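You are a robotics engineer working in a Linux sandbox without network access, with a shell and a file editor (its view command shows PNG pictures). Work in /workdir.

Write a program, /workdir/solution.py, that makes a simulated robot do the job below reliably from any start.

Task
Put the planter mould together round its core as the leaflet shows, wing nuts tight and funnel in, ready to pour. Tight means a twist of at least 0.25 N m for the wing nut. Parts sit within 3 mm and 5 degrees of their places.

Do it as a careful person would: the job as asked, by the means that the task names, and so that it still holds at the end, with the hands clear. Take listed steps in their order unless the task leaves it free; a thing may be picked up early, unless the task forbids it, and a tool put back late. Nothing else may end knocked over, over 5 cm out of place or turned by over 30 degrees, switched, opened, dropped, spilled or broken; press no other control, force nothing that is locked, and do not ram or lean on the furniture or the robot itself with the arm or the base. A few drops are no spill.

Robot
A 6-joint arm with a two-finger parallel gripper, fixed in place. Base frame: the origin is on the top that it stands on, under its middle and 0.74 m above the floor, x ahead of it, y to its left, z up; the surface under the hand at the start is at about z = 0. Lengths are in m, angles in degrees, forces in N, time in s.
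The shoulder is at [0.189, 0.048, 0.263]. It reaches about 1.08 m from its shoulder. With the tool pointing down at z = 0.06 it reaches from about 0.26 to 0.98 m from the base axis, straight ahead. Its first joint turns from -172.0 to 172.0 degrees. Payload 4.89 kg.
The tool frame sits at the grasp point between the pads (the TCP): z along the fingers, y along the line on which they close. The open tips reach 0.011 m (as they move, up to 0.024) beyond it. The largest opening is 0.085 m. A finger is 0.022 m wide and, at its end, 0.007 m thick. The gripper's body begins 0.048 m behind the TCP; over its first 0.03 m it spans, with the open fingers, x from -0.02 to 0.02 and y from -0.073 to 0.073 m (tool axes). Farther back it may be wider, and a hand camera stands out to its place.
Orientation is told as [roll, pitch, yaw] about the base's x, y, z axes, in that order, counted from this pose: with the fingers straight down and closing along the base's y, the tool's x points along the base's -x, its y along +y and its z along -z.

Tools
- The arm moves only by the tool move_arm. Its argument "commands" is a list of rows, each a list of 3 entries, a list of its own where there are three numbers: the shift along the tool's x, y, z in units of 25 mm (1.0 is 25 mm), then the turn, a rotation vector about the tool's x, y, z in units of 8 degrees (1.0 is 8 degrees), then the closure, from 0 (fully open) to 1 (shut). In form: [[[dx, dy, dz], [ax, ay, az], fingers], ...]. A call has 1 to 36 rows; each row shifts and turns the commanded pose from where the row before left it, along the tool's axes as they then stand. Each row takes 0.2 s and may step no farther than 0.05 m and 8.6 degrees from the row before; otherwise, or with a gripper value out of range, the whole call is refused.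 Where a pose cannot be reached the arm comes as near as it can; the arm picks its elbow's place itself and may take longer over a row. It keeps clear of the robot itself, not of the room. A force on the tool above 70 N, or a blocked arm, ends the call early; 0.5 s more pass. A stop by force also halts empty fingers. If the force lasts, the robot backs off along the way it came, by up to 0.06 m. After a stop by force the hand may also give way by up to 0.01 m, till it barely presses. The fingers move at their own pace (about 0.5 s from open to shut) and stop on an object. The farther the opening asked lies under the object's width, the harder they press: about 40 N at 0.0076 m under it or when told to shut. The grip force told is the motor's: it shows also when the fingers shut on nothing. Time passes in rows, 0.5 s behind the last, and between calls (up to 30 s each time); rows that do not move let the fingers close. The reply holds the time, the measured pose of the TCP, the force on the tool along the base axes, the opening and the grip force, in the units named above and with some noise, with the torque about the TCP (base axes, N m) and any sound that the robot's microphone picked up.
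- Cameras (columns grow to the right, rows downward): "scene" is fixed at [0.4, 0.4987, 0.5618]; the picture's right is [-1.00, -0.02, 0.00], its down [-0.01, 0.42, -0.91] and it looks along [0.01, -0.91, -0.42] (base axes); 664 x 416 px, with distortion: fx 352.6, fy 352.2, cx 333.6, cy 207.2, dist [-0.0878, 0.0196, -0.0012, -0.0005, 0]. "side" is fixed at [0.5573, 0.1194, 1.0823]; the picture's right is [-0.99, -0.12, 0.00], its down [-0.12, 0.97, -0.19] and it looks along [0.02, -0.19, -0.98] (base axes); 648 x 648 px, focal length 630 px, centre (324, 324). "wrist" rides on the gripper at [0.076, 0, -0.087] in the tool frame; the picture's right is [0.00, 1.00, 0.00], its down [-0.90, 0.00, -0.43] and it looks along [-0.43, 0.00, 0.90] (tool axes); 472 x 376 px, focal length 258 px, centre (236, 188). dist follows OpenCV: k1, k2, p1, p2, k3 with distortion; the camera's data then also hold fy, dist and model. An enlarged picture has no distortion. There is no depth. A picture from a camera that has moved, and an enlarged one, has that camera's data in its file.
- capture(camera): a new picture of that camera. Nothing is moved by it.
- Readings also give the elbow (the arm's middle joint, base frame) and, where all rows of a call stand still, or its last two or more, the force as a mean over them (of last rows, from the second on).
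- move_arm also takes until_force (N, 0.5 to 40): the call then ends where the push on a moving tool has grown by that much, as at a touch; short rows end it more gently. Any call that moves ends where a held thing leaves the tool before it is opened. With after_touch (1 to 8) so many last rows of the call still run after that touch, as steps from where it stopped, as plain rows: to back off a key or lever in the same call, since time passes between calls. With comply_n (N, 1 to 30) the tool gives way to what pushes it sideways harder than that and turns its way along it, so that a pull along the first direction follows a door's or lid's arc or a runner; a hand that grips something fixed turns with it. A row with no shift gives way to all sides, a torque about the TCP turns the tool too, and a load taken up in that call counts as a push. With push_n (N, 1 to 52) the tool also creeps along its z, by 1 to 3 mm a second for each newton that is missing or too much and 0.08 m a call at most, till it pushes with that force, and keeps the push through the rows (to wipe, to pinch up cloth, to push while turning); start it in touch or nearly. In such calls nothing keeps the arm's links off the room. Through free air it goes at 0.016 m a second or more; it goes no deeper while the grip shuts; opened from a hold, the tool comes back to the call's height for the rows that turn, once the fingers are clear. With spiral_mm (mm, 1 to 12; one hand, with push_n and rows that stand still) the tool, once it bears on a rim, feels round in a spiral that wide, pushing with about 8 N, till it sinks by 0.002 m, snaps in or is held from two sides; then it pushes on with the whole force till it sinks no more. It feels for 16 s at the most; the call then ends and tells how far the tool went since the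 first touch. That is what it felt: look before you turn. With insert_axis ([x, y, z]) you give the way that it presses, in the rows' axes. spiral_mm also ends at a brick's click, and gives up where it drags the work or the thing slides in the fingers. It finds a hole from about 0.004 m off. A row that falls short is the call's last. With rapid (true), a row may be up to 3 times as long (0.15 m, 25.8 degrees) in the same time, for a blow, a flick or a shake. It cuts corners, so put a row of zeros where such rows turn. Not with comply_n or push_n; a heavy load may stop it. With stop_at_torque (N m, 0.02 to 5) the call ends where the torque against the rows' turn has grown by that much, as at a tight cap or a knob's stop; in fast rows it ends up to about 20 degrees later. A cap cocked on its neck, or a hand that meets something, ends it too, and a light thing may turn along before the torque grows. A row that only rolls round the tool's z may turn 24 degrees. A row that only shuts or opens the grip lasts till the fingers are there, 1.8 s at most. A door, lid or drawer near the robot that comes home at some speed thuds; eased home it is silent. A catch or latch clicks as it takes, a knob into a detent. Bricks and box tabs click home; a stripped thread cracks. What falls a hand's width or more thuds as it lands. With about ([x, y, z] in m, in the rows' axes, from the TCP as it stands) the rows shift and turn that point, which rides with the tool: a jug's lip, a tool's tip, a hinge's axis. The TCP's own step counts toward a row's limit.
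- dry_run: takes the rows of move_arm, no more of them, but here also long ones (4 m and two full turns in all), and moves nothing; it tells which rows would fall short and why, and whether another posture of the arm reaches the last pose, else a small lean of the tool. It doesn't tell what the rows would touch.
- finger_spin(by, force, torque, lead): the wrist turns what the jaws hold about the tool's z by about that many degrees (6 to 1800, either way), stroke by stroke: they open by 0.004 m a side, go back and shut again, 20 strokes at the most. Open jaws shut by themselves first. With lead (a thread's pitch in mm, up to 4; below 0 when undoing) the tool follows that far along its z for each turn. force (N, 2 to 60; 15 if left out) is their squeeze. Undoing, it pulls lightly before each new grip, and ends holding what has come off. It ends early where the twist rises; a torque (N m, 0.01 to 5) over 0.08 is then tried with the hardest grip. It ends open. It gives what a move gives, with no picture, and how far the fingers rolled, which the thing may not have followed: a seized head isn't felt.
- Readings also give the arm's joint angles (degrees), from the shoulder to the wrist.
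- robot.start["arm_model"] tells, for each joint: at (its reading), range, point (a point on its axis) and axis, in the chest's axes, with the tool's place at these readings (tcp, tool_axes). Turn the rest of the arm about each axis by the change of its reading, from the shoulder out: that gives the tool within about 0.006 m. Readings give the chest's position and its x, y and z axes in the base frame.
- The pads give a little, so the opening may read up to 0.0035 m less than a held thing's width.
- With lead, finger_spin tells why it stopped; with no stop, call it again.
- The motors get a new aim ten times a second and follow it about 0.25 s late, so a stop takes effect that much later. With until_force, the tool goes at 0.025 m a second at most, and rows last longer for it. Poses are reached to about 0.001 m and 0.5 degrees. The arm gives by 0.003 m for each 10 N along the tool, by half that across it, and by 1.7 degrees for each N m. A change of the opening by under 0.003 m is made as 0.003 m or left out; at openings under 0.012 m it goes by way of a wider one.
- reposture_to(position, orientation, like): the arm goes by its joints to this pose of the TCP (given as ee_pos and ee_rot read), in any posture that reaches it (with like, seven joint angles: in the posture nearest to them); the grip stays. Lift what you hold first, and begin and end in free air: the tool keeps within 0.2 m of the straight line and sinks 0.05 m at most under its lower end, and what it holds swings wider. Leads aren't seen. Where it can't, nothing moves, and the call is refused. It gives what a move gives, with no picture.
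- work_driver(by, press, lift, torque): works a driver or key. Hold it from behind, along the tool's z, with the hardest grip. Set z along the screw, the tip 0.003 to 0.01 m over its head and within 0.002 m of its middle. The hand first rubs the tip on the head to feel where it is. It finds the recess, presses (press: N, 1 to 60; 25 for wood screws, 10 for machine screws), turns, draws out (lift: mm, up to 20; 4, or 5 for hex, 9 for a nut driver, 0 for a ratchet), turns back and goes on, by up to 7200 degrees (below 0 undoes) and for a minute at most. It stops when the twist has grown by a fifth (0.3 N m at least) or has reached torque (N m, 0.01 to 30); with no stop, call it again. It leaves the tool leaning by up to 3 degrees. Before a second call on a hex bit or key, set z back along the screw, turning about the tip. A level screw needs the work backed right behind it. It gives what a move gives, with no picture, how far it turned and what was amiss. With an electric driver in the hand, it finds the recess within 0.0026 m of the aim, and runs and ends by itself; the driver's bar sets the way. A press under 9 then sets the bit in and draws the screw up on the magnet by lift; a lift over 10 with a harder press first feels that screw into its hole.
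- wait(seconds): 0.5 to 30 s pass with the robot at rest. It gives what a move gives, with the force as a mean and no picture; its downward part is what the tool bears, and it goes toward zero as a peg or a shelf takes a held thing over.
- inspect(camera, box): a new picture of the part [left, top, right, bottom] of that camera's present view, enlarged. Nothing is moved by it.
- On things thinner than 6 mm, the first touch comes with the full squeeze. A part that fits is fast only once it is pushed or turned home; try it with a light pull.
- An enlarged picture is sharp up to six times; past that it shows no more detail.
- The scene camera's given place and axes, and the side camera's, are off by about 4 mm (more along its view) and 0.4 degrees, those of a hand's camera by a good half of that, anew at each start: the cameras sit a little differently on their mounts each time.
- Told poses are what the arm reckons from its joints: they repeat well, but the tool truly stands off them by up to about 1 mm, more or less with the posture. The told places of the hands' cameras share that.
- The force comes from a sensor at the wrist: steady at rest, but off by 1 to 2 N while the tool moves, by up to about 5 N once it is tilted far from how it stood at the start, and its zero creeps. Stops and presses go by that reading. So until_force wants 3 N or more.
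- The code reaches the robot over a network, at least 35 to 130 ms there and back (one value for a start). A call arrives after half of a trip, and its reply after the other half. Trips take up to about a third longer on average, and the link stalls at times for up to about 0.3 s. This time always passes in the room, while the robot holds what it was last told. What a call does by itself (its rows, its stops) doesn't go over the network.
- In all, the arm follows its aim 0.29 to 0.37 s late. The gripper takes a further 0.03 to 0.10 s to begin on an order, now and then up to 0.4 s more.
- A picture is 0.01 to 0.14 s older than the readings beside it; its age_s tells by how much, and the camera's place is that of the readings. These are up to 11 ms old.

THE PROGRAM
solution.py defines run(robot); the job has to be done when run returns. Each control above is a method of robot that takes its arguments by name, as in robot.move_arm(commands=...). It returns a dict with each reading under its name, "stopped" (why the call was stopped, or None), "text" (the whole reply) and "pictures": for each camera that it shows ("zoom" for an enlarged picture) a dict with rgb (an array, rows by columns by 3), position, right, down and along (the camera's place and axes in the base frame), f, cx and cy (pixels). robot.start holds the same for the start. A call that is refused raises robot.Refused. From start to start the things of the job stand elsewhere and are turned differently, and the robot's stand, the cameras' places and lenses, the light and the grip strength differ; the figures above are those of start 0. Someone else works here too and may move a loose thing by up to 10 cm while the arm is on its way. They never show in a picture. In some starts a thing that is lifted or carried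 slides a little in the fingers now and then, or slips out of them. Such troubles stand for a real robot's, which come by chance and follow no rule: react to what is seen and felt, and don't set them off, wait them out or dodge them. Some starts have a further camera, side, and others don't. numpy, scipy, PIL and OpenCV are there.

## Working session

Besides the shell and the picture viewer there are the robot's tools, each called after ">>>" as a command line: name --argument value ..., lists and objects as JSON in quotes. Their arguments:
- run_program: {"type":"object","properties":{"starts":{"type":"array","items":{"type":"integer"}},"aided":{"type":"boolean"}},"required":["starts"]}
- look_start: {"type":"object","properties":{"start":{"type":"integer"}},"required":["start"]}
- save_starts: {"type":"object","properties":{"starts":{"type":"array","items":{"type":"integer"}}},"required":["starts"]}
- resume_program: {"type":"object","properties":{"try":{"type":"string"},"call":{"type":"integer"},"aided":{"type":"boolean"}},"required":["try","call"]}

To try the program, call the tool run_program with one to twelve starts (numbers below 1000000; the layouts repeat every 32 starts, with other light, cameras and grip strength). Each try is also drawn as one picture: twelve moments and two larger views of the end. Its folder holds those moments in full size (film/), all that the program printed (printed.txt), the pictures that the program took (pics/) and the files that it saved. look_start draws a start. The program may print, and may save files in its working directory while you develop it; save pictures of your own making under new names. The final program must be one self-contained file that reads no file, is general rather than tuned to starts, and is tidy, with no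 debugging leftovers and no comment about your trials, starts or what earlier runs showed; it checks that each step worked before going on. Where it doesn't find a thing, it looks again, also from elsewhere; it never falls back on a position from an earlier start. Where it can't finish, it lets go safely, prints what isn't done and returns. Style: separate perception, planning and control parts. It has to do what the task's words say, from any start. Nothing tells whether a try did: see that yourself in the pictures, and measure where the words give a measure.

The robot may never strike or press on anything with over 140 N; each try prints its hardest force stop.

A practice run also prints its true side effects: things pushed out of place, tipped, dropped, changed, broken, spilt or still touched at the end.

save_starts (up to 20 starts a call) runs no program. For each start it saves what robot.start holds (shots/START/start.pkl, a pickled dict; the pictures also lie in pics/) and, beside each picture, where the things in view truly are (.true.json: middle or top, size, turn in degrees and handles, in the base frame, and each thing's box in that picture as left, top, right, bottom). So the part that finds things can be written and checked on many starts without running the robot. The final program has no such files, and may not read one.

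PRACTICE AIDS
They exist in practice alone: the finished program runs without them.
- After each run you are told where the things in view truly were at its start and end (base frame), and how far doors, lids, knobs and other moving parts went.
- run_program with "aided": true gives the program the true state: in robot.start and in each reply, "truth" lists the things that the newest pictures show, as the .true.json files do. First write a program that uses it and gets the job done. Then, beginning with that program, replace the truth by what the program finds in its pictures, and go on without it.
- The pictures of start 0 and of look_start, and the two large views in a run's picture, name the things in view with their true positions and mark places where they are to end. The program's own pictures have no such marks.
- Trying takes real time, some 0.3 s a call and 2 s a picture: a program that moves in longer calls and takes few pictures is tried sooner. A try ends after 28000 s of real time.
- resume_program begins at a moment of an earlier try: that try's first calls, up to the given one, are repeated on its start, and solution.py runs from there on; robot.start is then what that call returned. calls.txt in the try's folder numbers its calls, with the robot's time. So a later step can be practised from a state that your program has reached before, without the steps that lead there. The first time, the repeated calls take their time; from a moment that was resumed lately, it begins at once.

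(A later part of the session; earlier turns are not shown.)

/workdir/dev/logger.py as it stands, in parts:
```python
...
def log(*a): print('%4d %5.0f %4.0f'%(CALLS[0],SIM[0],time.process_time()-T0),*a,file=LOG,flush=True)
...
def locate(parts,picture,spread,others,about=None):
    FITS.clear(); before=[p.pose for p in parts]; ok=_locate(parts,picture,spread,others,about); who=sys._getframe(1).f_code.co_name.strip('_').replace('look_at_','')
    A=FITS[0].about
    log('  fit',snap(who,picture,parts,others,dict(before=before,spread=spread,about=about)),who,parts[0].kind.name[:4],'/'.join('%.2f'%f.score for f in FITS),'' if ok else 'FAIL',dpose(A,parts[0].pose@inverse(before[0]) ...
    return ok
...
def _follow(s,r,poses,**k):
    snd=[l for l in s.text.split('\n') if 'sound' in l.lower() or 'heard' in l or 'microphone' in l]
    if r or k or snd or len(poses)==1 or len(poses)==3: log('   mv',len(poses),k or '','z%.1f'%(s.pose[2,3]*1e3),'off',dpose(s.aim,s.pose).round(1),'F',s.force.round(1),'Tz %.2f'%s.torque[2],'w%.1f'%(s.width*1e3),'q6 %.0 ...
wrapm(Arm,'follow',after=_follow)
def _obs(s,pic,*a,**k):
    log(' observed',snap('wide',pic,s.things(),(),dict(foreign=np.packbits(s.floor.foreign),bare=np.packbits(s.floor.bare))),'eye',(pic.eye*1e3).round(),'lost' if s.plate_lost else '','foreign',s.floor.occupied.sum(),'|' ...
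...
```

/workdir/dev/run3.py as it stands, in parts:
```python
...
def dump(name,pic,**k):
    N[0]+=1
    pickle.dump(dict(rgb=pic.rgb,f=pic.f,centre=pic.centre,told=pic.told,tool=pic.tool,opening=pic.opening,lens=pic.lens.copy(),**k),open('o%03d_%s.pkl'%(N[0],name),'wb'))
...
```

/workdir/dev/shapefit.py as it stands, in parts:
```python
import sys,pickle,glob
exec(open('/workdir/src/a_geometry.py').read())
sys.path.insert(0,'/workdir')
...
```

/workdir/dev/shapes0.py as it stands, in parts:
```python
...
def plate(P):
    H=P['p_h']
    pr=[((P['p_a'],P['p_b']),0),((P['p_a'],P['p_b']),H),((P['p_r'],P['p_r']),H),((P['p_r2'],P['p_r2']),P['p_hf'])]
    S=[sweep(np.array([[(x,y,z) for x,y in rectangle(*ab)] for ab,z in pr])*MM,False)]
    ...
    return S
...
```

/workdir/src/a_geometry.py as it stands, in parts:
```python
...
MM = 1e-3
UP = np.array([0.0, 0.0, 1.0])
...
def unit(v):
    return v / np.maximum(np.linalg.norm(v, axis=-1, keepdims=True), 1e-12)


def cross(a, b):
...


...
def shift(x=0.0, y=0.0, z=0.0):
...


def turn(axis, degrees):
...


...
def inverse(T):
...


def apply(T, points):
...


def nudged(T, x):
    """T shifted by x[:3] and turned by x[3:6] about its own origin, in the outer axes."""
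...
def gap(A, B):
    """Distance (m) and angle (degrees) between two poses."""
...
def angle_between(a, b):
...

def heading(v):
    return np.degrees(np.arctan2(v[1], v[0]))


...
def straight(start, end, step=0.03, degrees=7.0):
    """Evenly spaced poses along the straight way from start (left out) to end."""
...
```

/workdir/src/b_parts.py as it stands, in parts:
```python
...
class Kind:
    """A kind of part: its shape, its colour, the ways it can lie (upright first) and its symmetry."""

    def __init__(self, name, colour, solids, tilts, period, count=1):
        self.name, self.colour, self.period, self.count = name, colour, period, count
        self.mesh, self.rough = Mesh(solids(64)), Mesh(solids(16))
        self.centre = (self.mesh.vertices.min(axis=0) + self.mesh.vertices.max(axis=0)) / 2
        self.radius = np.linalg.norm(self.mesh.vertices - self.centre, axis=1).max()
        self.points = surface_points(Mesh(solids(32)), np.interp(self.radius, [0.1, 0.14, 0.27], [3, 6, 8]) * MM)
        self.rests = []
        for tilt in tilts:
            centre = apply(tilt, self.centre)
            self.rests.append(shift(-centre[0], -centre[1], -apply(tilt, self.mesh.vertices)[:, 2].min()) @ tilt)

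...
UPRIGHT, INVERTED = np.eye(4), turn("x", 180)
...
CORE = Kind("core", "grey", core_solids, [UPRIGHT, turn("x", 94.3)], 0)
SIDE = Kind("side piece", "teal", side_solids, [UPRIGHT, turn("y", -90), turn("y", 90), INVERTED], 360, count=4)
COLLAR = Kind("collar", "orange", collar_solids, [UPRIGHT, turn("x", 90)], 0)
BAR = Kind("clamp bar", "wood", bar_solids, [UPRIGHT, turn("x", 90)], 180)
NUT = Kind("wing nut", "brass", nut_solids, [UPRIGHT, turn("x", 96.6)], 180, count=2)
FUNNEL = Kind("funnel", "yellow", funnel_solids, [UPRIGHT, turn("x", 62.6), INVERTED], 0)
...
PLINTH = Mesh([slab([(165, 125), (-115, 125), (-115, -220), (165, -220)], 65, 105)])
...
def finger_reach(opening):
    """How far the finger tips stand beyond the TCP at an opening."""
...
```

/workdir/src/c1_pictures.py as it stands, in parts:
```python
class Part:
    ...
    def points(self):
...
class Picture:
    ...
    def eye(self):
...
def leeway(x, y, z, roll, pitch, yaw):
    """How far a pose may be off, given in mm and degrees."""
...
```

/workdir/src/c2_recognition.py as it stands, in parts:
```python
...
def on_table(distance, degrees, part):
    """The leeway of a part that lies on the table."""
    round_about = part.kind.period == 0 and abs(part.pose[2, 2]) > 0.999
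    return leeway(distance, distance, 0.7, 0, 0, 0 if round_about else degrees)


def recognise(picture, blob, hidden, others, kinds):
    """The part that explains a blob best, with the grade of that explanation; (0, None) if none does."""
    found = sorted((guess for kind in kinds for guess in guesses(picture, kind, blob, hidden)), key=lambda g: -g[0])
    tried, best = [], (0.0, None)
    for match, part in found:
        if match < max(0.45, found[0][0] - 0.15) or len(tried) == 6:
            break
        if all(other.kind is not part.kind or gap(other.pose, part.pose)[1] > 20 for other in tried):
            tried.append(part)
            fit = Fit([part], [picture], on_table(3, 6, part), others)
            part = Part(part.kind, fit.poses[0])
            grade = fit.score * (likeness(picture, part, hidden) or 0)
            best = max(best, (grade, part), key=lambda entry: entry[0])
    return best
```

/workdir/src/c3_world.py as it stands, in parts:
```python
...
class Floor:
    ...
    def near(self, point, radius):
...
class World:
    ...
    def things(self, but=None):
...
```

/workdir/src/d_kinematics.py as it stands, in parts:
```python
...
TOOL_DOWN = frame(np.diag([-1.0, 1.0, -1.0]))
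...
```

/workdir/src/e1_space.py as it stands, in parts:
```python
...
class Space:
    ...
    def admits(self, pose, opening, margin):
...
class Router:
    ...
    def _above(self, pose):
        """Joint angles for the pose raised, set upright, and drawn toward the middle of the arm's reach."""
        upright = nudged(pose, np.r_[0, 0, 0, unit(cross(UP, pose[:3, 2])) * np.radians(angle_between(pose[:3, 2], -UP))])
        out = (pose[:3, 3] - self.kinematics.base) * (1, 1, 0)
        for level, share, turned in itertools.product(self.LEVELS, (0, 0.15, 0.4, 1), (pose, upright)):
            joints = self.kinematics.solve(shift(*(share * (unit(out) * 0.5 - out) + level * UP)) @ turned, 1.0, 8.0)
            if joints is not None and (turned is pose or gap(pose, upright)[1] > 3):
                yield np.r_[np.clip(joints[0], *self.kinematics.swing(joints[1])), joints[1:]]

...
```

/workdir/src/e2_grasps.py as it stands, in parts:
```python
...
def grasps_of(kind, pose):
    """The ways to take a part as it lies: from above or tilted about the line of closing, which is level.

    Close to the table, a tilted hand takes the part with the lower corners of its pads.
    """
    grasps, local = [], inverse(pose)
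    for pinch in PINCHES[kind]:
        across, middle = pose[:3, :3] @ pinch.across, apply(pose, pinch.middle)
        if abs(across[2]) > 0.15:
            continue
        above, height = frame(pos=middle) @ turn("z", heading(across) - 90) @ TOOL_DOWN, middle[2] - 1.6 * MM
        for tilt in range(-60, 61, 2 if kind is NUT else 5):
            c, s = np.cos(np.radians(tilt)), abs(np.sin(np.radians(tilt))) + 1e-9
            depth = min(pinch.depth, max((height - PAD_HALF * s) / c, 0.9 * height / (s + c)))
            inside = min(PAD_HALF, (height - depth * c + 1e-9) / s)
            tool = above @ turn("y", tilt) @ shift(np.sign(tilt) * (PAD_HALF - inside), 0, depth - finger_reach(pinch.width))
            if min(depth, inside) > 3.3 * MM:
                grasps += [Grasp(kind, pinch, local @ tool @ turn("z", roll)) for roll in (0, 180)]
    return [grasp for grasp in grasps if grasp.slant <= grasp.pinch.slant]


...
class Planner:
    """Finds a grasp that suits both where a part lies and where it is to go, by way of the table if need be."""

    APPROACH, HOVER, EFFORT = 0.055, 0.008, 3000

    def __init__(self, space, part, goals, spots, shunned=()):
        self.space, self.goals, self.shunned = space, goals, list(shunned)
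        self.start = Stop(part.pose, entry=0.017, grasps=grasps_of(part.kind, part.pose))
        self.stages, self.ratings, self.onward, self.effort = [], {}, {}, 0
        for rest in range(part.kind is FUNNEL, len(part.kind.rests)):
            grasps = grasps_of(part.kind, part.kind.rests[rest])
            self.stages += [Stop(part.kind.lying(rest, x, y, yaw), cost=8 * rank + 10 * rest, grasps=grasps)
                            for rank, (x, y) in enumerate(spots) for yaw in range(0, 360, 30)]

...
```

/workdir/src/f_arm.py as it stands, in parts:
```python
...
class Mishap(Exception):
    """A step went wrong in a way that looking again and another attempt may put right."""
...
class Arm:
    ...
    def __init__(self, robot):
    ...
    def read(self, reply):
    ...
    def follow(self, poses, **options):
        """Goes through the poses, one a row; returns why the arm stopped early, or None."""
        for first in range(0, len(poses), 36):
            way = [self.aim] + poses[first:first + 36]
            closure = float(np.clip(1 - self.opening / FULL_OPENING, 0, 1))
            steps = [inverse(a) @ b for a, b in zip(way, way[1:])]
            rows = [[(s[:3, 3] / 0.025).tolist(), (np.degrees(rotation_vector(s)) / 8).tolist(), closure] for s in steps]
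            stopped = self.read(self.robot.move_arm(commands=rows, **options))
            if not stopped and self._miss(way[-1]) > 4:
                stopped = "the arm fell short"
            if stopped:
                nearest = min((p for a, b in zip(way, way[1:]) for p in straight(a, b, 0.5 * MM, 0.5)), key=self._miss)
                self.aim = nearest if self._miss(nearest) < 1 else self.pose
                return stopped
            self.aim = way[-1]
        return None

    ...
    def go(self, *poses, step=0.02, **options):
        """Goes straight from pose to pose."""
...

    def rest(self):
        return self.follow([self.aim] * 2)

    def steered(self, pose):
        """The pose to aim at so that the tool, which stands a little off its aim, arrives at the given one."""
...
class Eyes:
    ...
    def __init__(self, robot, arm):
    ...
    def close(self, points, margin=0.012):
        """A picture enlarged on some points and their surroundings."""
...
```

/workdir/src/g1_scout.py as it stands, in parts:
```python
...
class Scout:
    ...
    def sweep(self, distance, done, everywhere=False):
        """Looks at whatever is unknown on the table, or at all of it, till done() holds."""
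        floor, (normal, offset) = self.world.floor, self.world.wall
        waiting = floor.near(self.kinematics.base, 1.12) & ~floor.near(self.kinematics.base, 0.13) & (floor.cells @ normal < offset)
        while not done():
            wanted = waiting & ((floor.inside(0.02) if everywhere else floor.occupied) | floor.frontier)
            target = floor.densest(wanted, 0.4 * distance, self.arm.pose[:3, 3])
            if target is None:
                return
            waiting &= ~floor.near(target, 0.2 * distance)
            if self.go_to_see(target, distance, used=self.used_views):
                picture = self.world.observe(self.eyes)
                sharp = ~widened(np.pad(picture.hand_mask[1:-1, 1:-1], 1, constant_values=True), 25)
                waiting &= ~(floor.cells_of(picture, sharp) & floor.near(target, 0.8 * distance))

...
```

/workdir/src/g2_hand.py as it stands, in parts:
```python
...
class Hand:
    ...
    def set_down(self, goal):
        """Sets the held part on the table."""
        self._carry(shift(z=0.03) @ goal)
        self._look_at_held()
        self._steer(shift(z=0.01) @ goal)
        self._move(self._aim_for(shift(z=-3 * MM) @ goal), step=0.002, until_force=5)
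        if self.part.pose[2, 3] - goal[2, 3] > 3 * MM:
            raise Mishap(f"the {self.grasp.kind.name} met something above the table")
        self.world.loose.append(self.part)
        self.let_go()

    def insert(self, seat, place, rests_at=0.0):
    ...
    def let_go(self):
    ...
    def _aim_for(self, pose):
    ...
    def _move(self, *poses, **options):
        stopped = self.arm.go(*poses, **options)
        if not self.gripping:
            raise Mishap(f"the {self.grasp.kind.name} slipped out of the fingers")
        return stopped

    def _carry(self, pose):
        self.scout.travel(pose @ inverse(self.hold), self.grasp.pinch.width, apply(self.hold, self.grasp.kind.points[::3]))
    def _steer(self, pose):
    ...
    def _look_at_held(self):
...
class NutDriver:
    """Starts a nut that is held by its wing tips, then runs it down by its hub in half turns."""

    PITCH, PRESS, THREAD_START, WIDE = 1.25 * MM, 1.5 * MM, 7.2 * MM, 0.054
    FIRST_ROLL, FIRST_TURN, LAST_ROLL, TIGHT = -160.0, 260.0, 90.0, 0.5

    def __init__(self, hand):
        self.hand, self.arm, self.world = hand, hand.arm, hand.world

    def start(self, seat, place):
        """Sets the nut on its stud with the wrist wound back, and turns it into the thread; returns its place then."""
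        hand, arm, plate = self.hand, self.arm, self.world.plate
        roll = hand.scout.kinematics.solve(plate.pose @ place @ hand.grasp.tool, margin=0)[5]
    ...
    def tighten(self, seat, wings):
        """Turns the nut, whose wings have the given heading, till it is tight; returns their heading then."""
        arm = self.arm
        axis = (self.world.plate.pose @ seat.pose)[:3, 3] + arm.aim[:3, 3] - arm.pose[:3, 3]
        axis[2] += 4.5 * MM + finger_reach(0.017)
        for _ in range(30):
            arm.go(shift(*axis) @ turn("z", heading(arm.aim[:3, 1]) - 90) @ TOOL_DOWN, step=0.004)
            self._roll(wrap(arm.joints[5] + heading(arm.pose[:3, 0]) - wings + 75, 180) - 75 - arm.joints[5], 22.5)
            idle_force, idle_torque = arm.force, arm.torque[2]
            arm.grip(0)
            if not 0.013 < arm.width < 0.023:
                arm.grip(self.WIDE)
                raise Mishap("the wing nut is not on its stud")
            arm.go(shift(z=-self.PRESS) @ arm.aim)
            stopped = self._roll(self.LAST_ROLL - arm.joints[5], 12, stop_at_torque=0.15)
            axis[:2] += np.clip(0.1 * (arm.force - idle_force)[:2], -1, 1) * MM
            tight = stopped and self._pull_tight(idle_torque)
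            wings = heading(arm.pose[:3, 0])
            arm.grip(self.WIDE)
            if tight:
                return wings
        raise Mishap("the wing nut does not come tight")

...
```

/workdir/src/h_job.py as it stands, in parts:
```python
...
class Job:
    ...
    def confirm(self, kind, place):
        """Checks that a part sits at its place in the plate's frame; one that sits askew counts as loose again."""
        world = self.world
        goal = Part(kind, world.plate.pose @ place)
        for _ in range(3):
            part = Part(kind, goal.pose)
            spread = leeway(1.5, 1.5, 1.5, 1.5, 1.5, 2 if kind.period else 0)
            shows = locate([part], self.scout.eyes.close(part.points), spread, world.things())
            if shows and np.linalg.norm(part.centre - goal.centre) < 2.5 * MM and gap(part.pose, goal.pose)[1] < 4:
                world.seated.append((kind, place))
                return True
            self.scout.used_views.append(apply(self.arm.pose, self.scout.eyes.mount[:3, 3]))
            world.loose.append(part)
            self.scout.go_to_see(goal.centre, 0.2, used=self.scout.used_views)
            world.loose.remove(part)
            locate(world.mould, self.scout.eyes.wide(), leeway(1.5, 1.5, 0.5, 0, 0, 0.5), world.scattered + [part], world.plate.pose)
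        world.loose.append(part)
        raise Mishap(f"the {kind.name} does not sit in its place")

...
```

```bash
cd /workdir && python3 - <<'EOF'
import re
def sub(f,a,b,n=1):
    s=open(f).read(); assert s.count(a)>=1,(f,a); open(f,'w').write(s.replace(a,b) if n==0 else s.replace(a,b,n))
# rests
sub('src/b_parts.py','''SIDE = Kind("side piece", "teal", side_solids, [UPRIGHT, turn("y", -90), turn("y", 90), INVERTED], 360, count=4)''',
'''SIDE = Kind("side piece", "teal", side_solids,
            [UPRIGHT, turn("y", -90), *(turn("y", 90) @ turn("z", roll) for roll in (-11.2, 11.2)), INVERTED], 360)''')
sub('src/b_parts.py','''[UPRIGHT, turn("x", 96.6)], 180, count=2)''','''[UPRIGHT, *(turn("x", 96.6) @ turn("z", roll) for roll in (0, -14.5, 14.5))], 180)''')
sub('src/b_parts.py','''    def __init__(self, name, colour, solids, tilts, period, count=1):
        self.name, self.colour, self.period, self.count = name, colour, period, count''','''    def __init__(self, name, colour, solids, tilts, period):
        self.name, self.colour, self.period = name, colour, period''')
sub('src/c2_recognition.py','''    round_about = part.kind.period == 0 and abs(part.pose[2, 2]) > 0.999
    return leeway(distance, distance, 0.7, 0, 0, 0 if round_about else degrees)''','''    if abs(part.pose[2, 2]) > 0.999:
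        return leeway(distance, distance, 0.7, 0, 0, degrees if part.kind.period else 0)
    return leeway(distance, distance, 0.7, 1.5, 1.5, degrees)''')
sub('src/c2_recognition.py','''len(tried) == 6''','''len(tried) == 8''')
sub('src/c2_recognition.py','''gap(other.pose, part.pose)[1] > 20 for''','''gap(other.pose, part.pose)[1] > 20
               or angle_between(other.pose[2, :3], part.pose[2, :3]) > 10 for''')
sub('src/e2_grasps.py','abs(across[2]) > 0.15','abs(across[2]) > 0.32')
sub('src/e2_grasps.py','''        for rest in range(part.kind is FUNNEL, len(part.kind.rests)):''','''        for rest in self.STEADY_RESTS.get(part.kind, [0]):''')
sub('src/e2_grasps.py','''    APPROACH, HOVER, EFFORT = 0.055, 0.008, 3000
''','''    APPROACH, HOVER, EFFORT = 0.055, 0.008, 3000
    STEADY_RESTS = {CORE: [0, 1], SIDE: [0, 1], NUT: [0, 1], FUNNEL: [1, 2]}
''')
# geometry helper
sub('src/a_geometry.py','''def heading(v):''','''def swung(T, a, b):
    """T turned about its own origin by the least turn that takes direction a to direction b."""
    return nudged(T, np.r_[0, 0, 0, unit(cross(a, b)) * np.radians(angle_between(a, b))])


def heading(v):''')
sub('src/e1_space.py','''nudged(pose, np.r_[0, 0, 0, unit(cross(UP, pose[:3, 2])) * np.radians(angle_between(pose[:3, 2], -UP))])''','''swung(pose, pose[:3, 2], -UP)''')
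# arm
sub('src/f_arm.py','''            stopped = self.read(self.robot.move_arm(commands=rows, **options))
''','''            try:
                stopped = self.read(self.robot.move_arm(commands=rows, **options))
            except self.robot.Refused as refusal:
                raise Mishap(f"a move was refused: {refusal}")
''')
sub('src/f_arm.py','''    def rest(self):
        return self.follow([self.aim] * 2)

''','')
# scout
sub('src/g1_scout.py','''        waiting = floor.near(self.kinematics.base, 1.12) & ~floor.near(self.kinematics.base, 0.13) & (floor.cells @ normal < offset)
''','''        x, y, _ = floor.cells.transpose(2, 0, 1)
        waiting = floor.near(self.kinematics.base, 1.12) & (floor.cells @ normal < offset)
        waiting &= (x > PLINTH.vertices[:, 0].max()) | (np.abs(y - PLINTH.vertices[:, 1].mean()) > 0.2)
''')
# hand
sub('src/g2_hand.py','''        """Sets the held part on the table."""
        self._carry(shift(z=0.03) @ goal)
        self._look_at_held()
        self._steer(shift(z=0.01) @ goal)
        self._move(self._aim_for(shift(z=-3 * MM) @ goal), step=0.002, until_force=5)
        if self.part.pose[2, 3] - goal[2, 3] > 3 * MM:
            raise Mishap(f"the {self.grasp.kind.name} met something above the table")
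        self.world.loose.append(self.part)
        self.let_go()
''','''        """Sets the held part on the table, the same way up as in the goal as far as there is room for that."""
        self._carry(shift(z=0.03) @ goal)
        self._look_at_held()
        part, space = self.part, self.scout.space()
        levelled = swung(part.pose, part.pose[:3, :3] @ goal[2, :3], UP)
        for pose in straight(part.pose, levelled, degrees=3)[::-1] + [part.pose]:
            pose = shift(z=-apply(pose, part.kind.points)[:, 2].min()) @ pose
            if space.admits(shift(z=2.5 * MM) @ pose @ inverse(self.hold), self.grasp.pinch.opening, 2 * MM):
                break
        self._steer(shift(z=0.01) @ pose)
        self._move(self._aim_for(shift(z=-3 * MM) @ pose), step=0.002, until_force=5)
        if self.part.points[:, 2].min() > 5 * MM:
            raise Mishap(f"the {part.kind.name} met something above the table")
        self.world.loose.append(self.part)
        self.let_go()
''')
sub('src/g2_hand.py','''            raise Mishap(f"the {self.grasp.kind.name} slipped out of the fingers")
        return stopped''','''            raise Mishap(f"the {self.grasp.kind.name} slipped out of the fingers")
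        if stopped and "until_force" not in options:
            raise Mishap(f"stopped with the {self.grasp.kind.name}: {stopped}")
        return stopped''')
sub('src/g2_hand.py','''        axis = (self.world.plate.pose @ seat.pose)[:3, 3] + arm.aim[:3, 3] - arm.pose[:3, 3]
        axis[2] += 4.5 * MM + finger_reach(0.017)
        for _ in range(30):
            arm.go(shift(*axis) @ turn("z", heading(arm.aim[:3, 1]) - 90) @ TOOL_DOWN, step=0.004)
''','''        axis = (self.world.plate.pose @ seat.pose)[:3, 3] + (4.5 * MM + finger_reach(0.017)) * UP
        for _ in range(30):
            arm.go(arm.steered(shift(*axis) @ turn("z", heading(arm.pose[:3, 1]) - 90) @ TOOL_DOWN), step=0.004)
''')
sub('src/g2_hand.py','''            if tight:
                return wings
''','''            if tight:
                return wings + self.WING_LAG
''')
sub('src/g2_hand.py','''FIRST_ROLL, FIRST_TURN, LAST_ROLL, TIGHT = -160.0, 260.0, 90.0, 0.5''','''FIRST_ROLL, FIRST_TURN, LAST_ROLL, WING_LAG, TIGHT = -160.0, 260.0, 90.0, 20.0, 0.5''')
sub('src/h_job.py','''            spread = leeway(1.5, 1.5, 1.5, 1.5, 1.5, 2 if kind.period else 0)
            shows = locate([part], self.scout.eyes.close(part.points), spread, world.things())
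            if shows and np.linalg.norm(part.centre - goal.centre) < 2.5 * MM and gap(part.pose, goal.pose)[1] < 4:
                world.seated.append((kind, place))
                return True
''','''            spread = leeway(1.5, 1.5, 1.5, 1.5, 1.5, 8 if kind is NUT else 2 if kind.period else 0)
            shows = locate([part], self.scout.eyes.close(part.points), spread, world.things())
            spin = turn("z", heading(part.pose[:3, 0]) - heading(goal.pose[:3, 0])) if kind is NUT else np.eye(4)
            if shows and np.linalg.norm(part.centre - goal.centre) < 2.5 * MM and gap(part.pose, goal.pose @ spin)[1] < 4:
                world.seated.append((kind, place @ spin))
                return True
''')
# logger
sub('dev/logger.py',"""'STOP '+r[:60] if r else '',*snd)""","""'STOP '+r[:60] if r else '',*snd)
    if r and not any(x in r for x in ('left the tool','torque grew','force on the tool changed')): log('   TEXT',s.text.replace('\\n',' / ')[:900],'q',s.joints.round(),'want',(poses[-1][:3,3]*1e3).round()); pickle.dump(dict(poses=poses,pose=s.pose,joints=s.joints),open('stop%03d.pkl'%CALLS[0],'wb'))""")
EOF
grep -n "\.count" src/*.py; python3 build.py dev/logger.py; cat t_plan.py | head -40
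```

```text
2014 lines
exec(open('dev/load.py').read())
from collections import Counter
for s in (map(int,sys.argv[1:]) if sys.argv[1:] else range(32)):
    K=Kinematics(start(s)); parts,clouds,wall=true_world(things(s)); allp=[Part(p.kind,p.pose) for p in parts]
    plate=[p for p in parts if p.kind is PLATE][0]; out=[]; t0=time.time(); placed=[]
    for step in leaflet_steps():
        for seat in step:
            c=[p for p in parts if p.kind is seat.kind and p not in placed]
            if not c: out.append('none'); continue
            txt=''
            for part in c:
                sp=Space(K,clouds+[p.points for p in parts if p is not part],wall)
                if Planner(sp,part,seat.goals(plate),true_spots(sp,allp,part.centre)).first_transfer(): break
            for n in range(4):
                sp=Space(K,clouds+[p.points for p in parts if p is not part],wall); spots=true_spots(sp,allp,part.centre)
                pl=Planner(sp,part,seat.goals(plate),spots); r=pl.first_transfer()
                if r is None:
                    txt+='FAIL(r%.2f az%.0f q%d spots%d) %s %s'%(np.linalg.norm((part.centre-K.base)[:2]),heading(part.centre-K.base),pl.effort,len(spots),dict(Counter(why(sp,g,pl.start) for g in pl.start.grasps)),dict(Counter(why(sp,g,o) for g in grasps_of(part.kind,part.kind.rests[0]) for o in pl.goals if g.slant<=o.slant))); part.pose=seat.poses(plate)[0]; break
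                g,goal=r; a=part.pose@g.tool; b=goal.pose@g.tool
                ta,tb=angle_between(a[:3,2],-UP),angle_between(b[:3,2],-UP)
                A,B,load=shift(z=.025)@a,shift(z=goal.entry+.008)@b,apply(inverse(g.tool),part.kind.points[::3])
                t1=time.time(); R=Router(sp,g.pinch.width,load).route(A,B)
                if time.time()-t1>3 or R and len(R)>3: txt+='slow%.0f/%d '%(time.time()-t1,len(R or []))
                if R is None:
                    qa,qb=K.solve(A),K.solve(B); txt+='%.0f>%.0f NOROUTE q%s>%s '%(ta,tb,qa.round(),qb.round())
                part.pose=goal.pose
                if goal.grasps is None: break
            placed.append(part)
            if txt: out.append(seat.kind.name[:4]+':'+txt)
    print(s,'%.0fs'%(time.time()-t0),'|'.join(out),flush=True)
```

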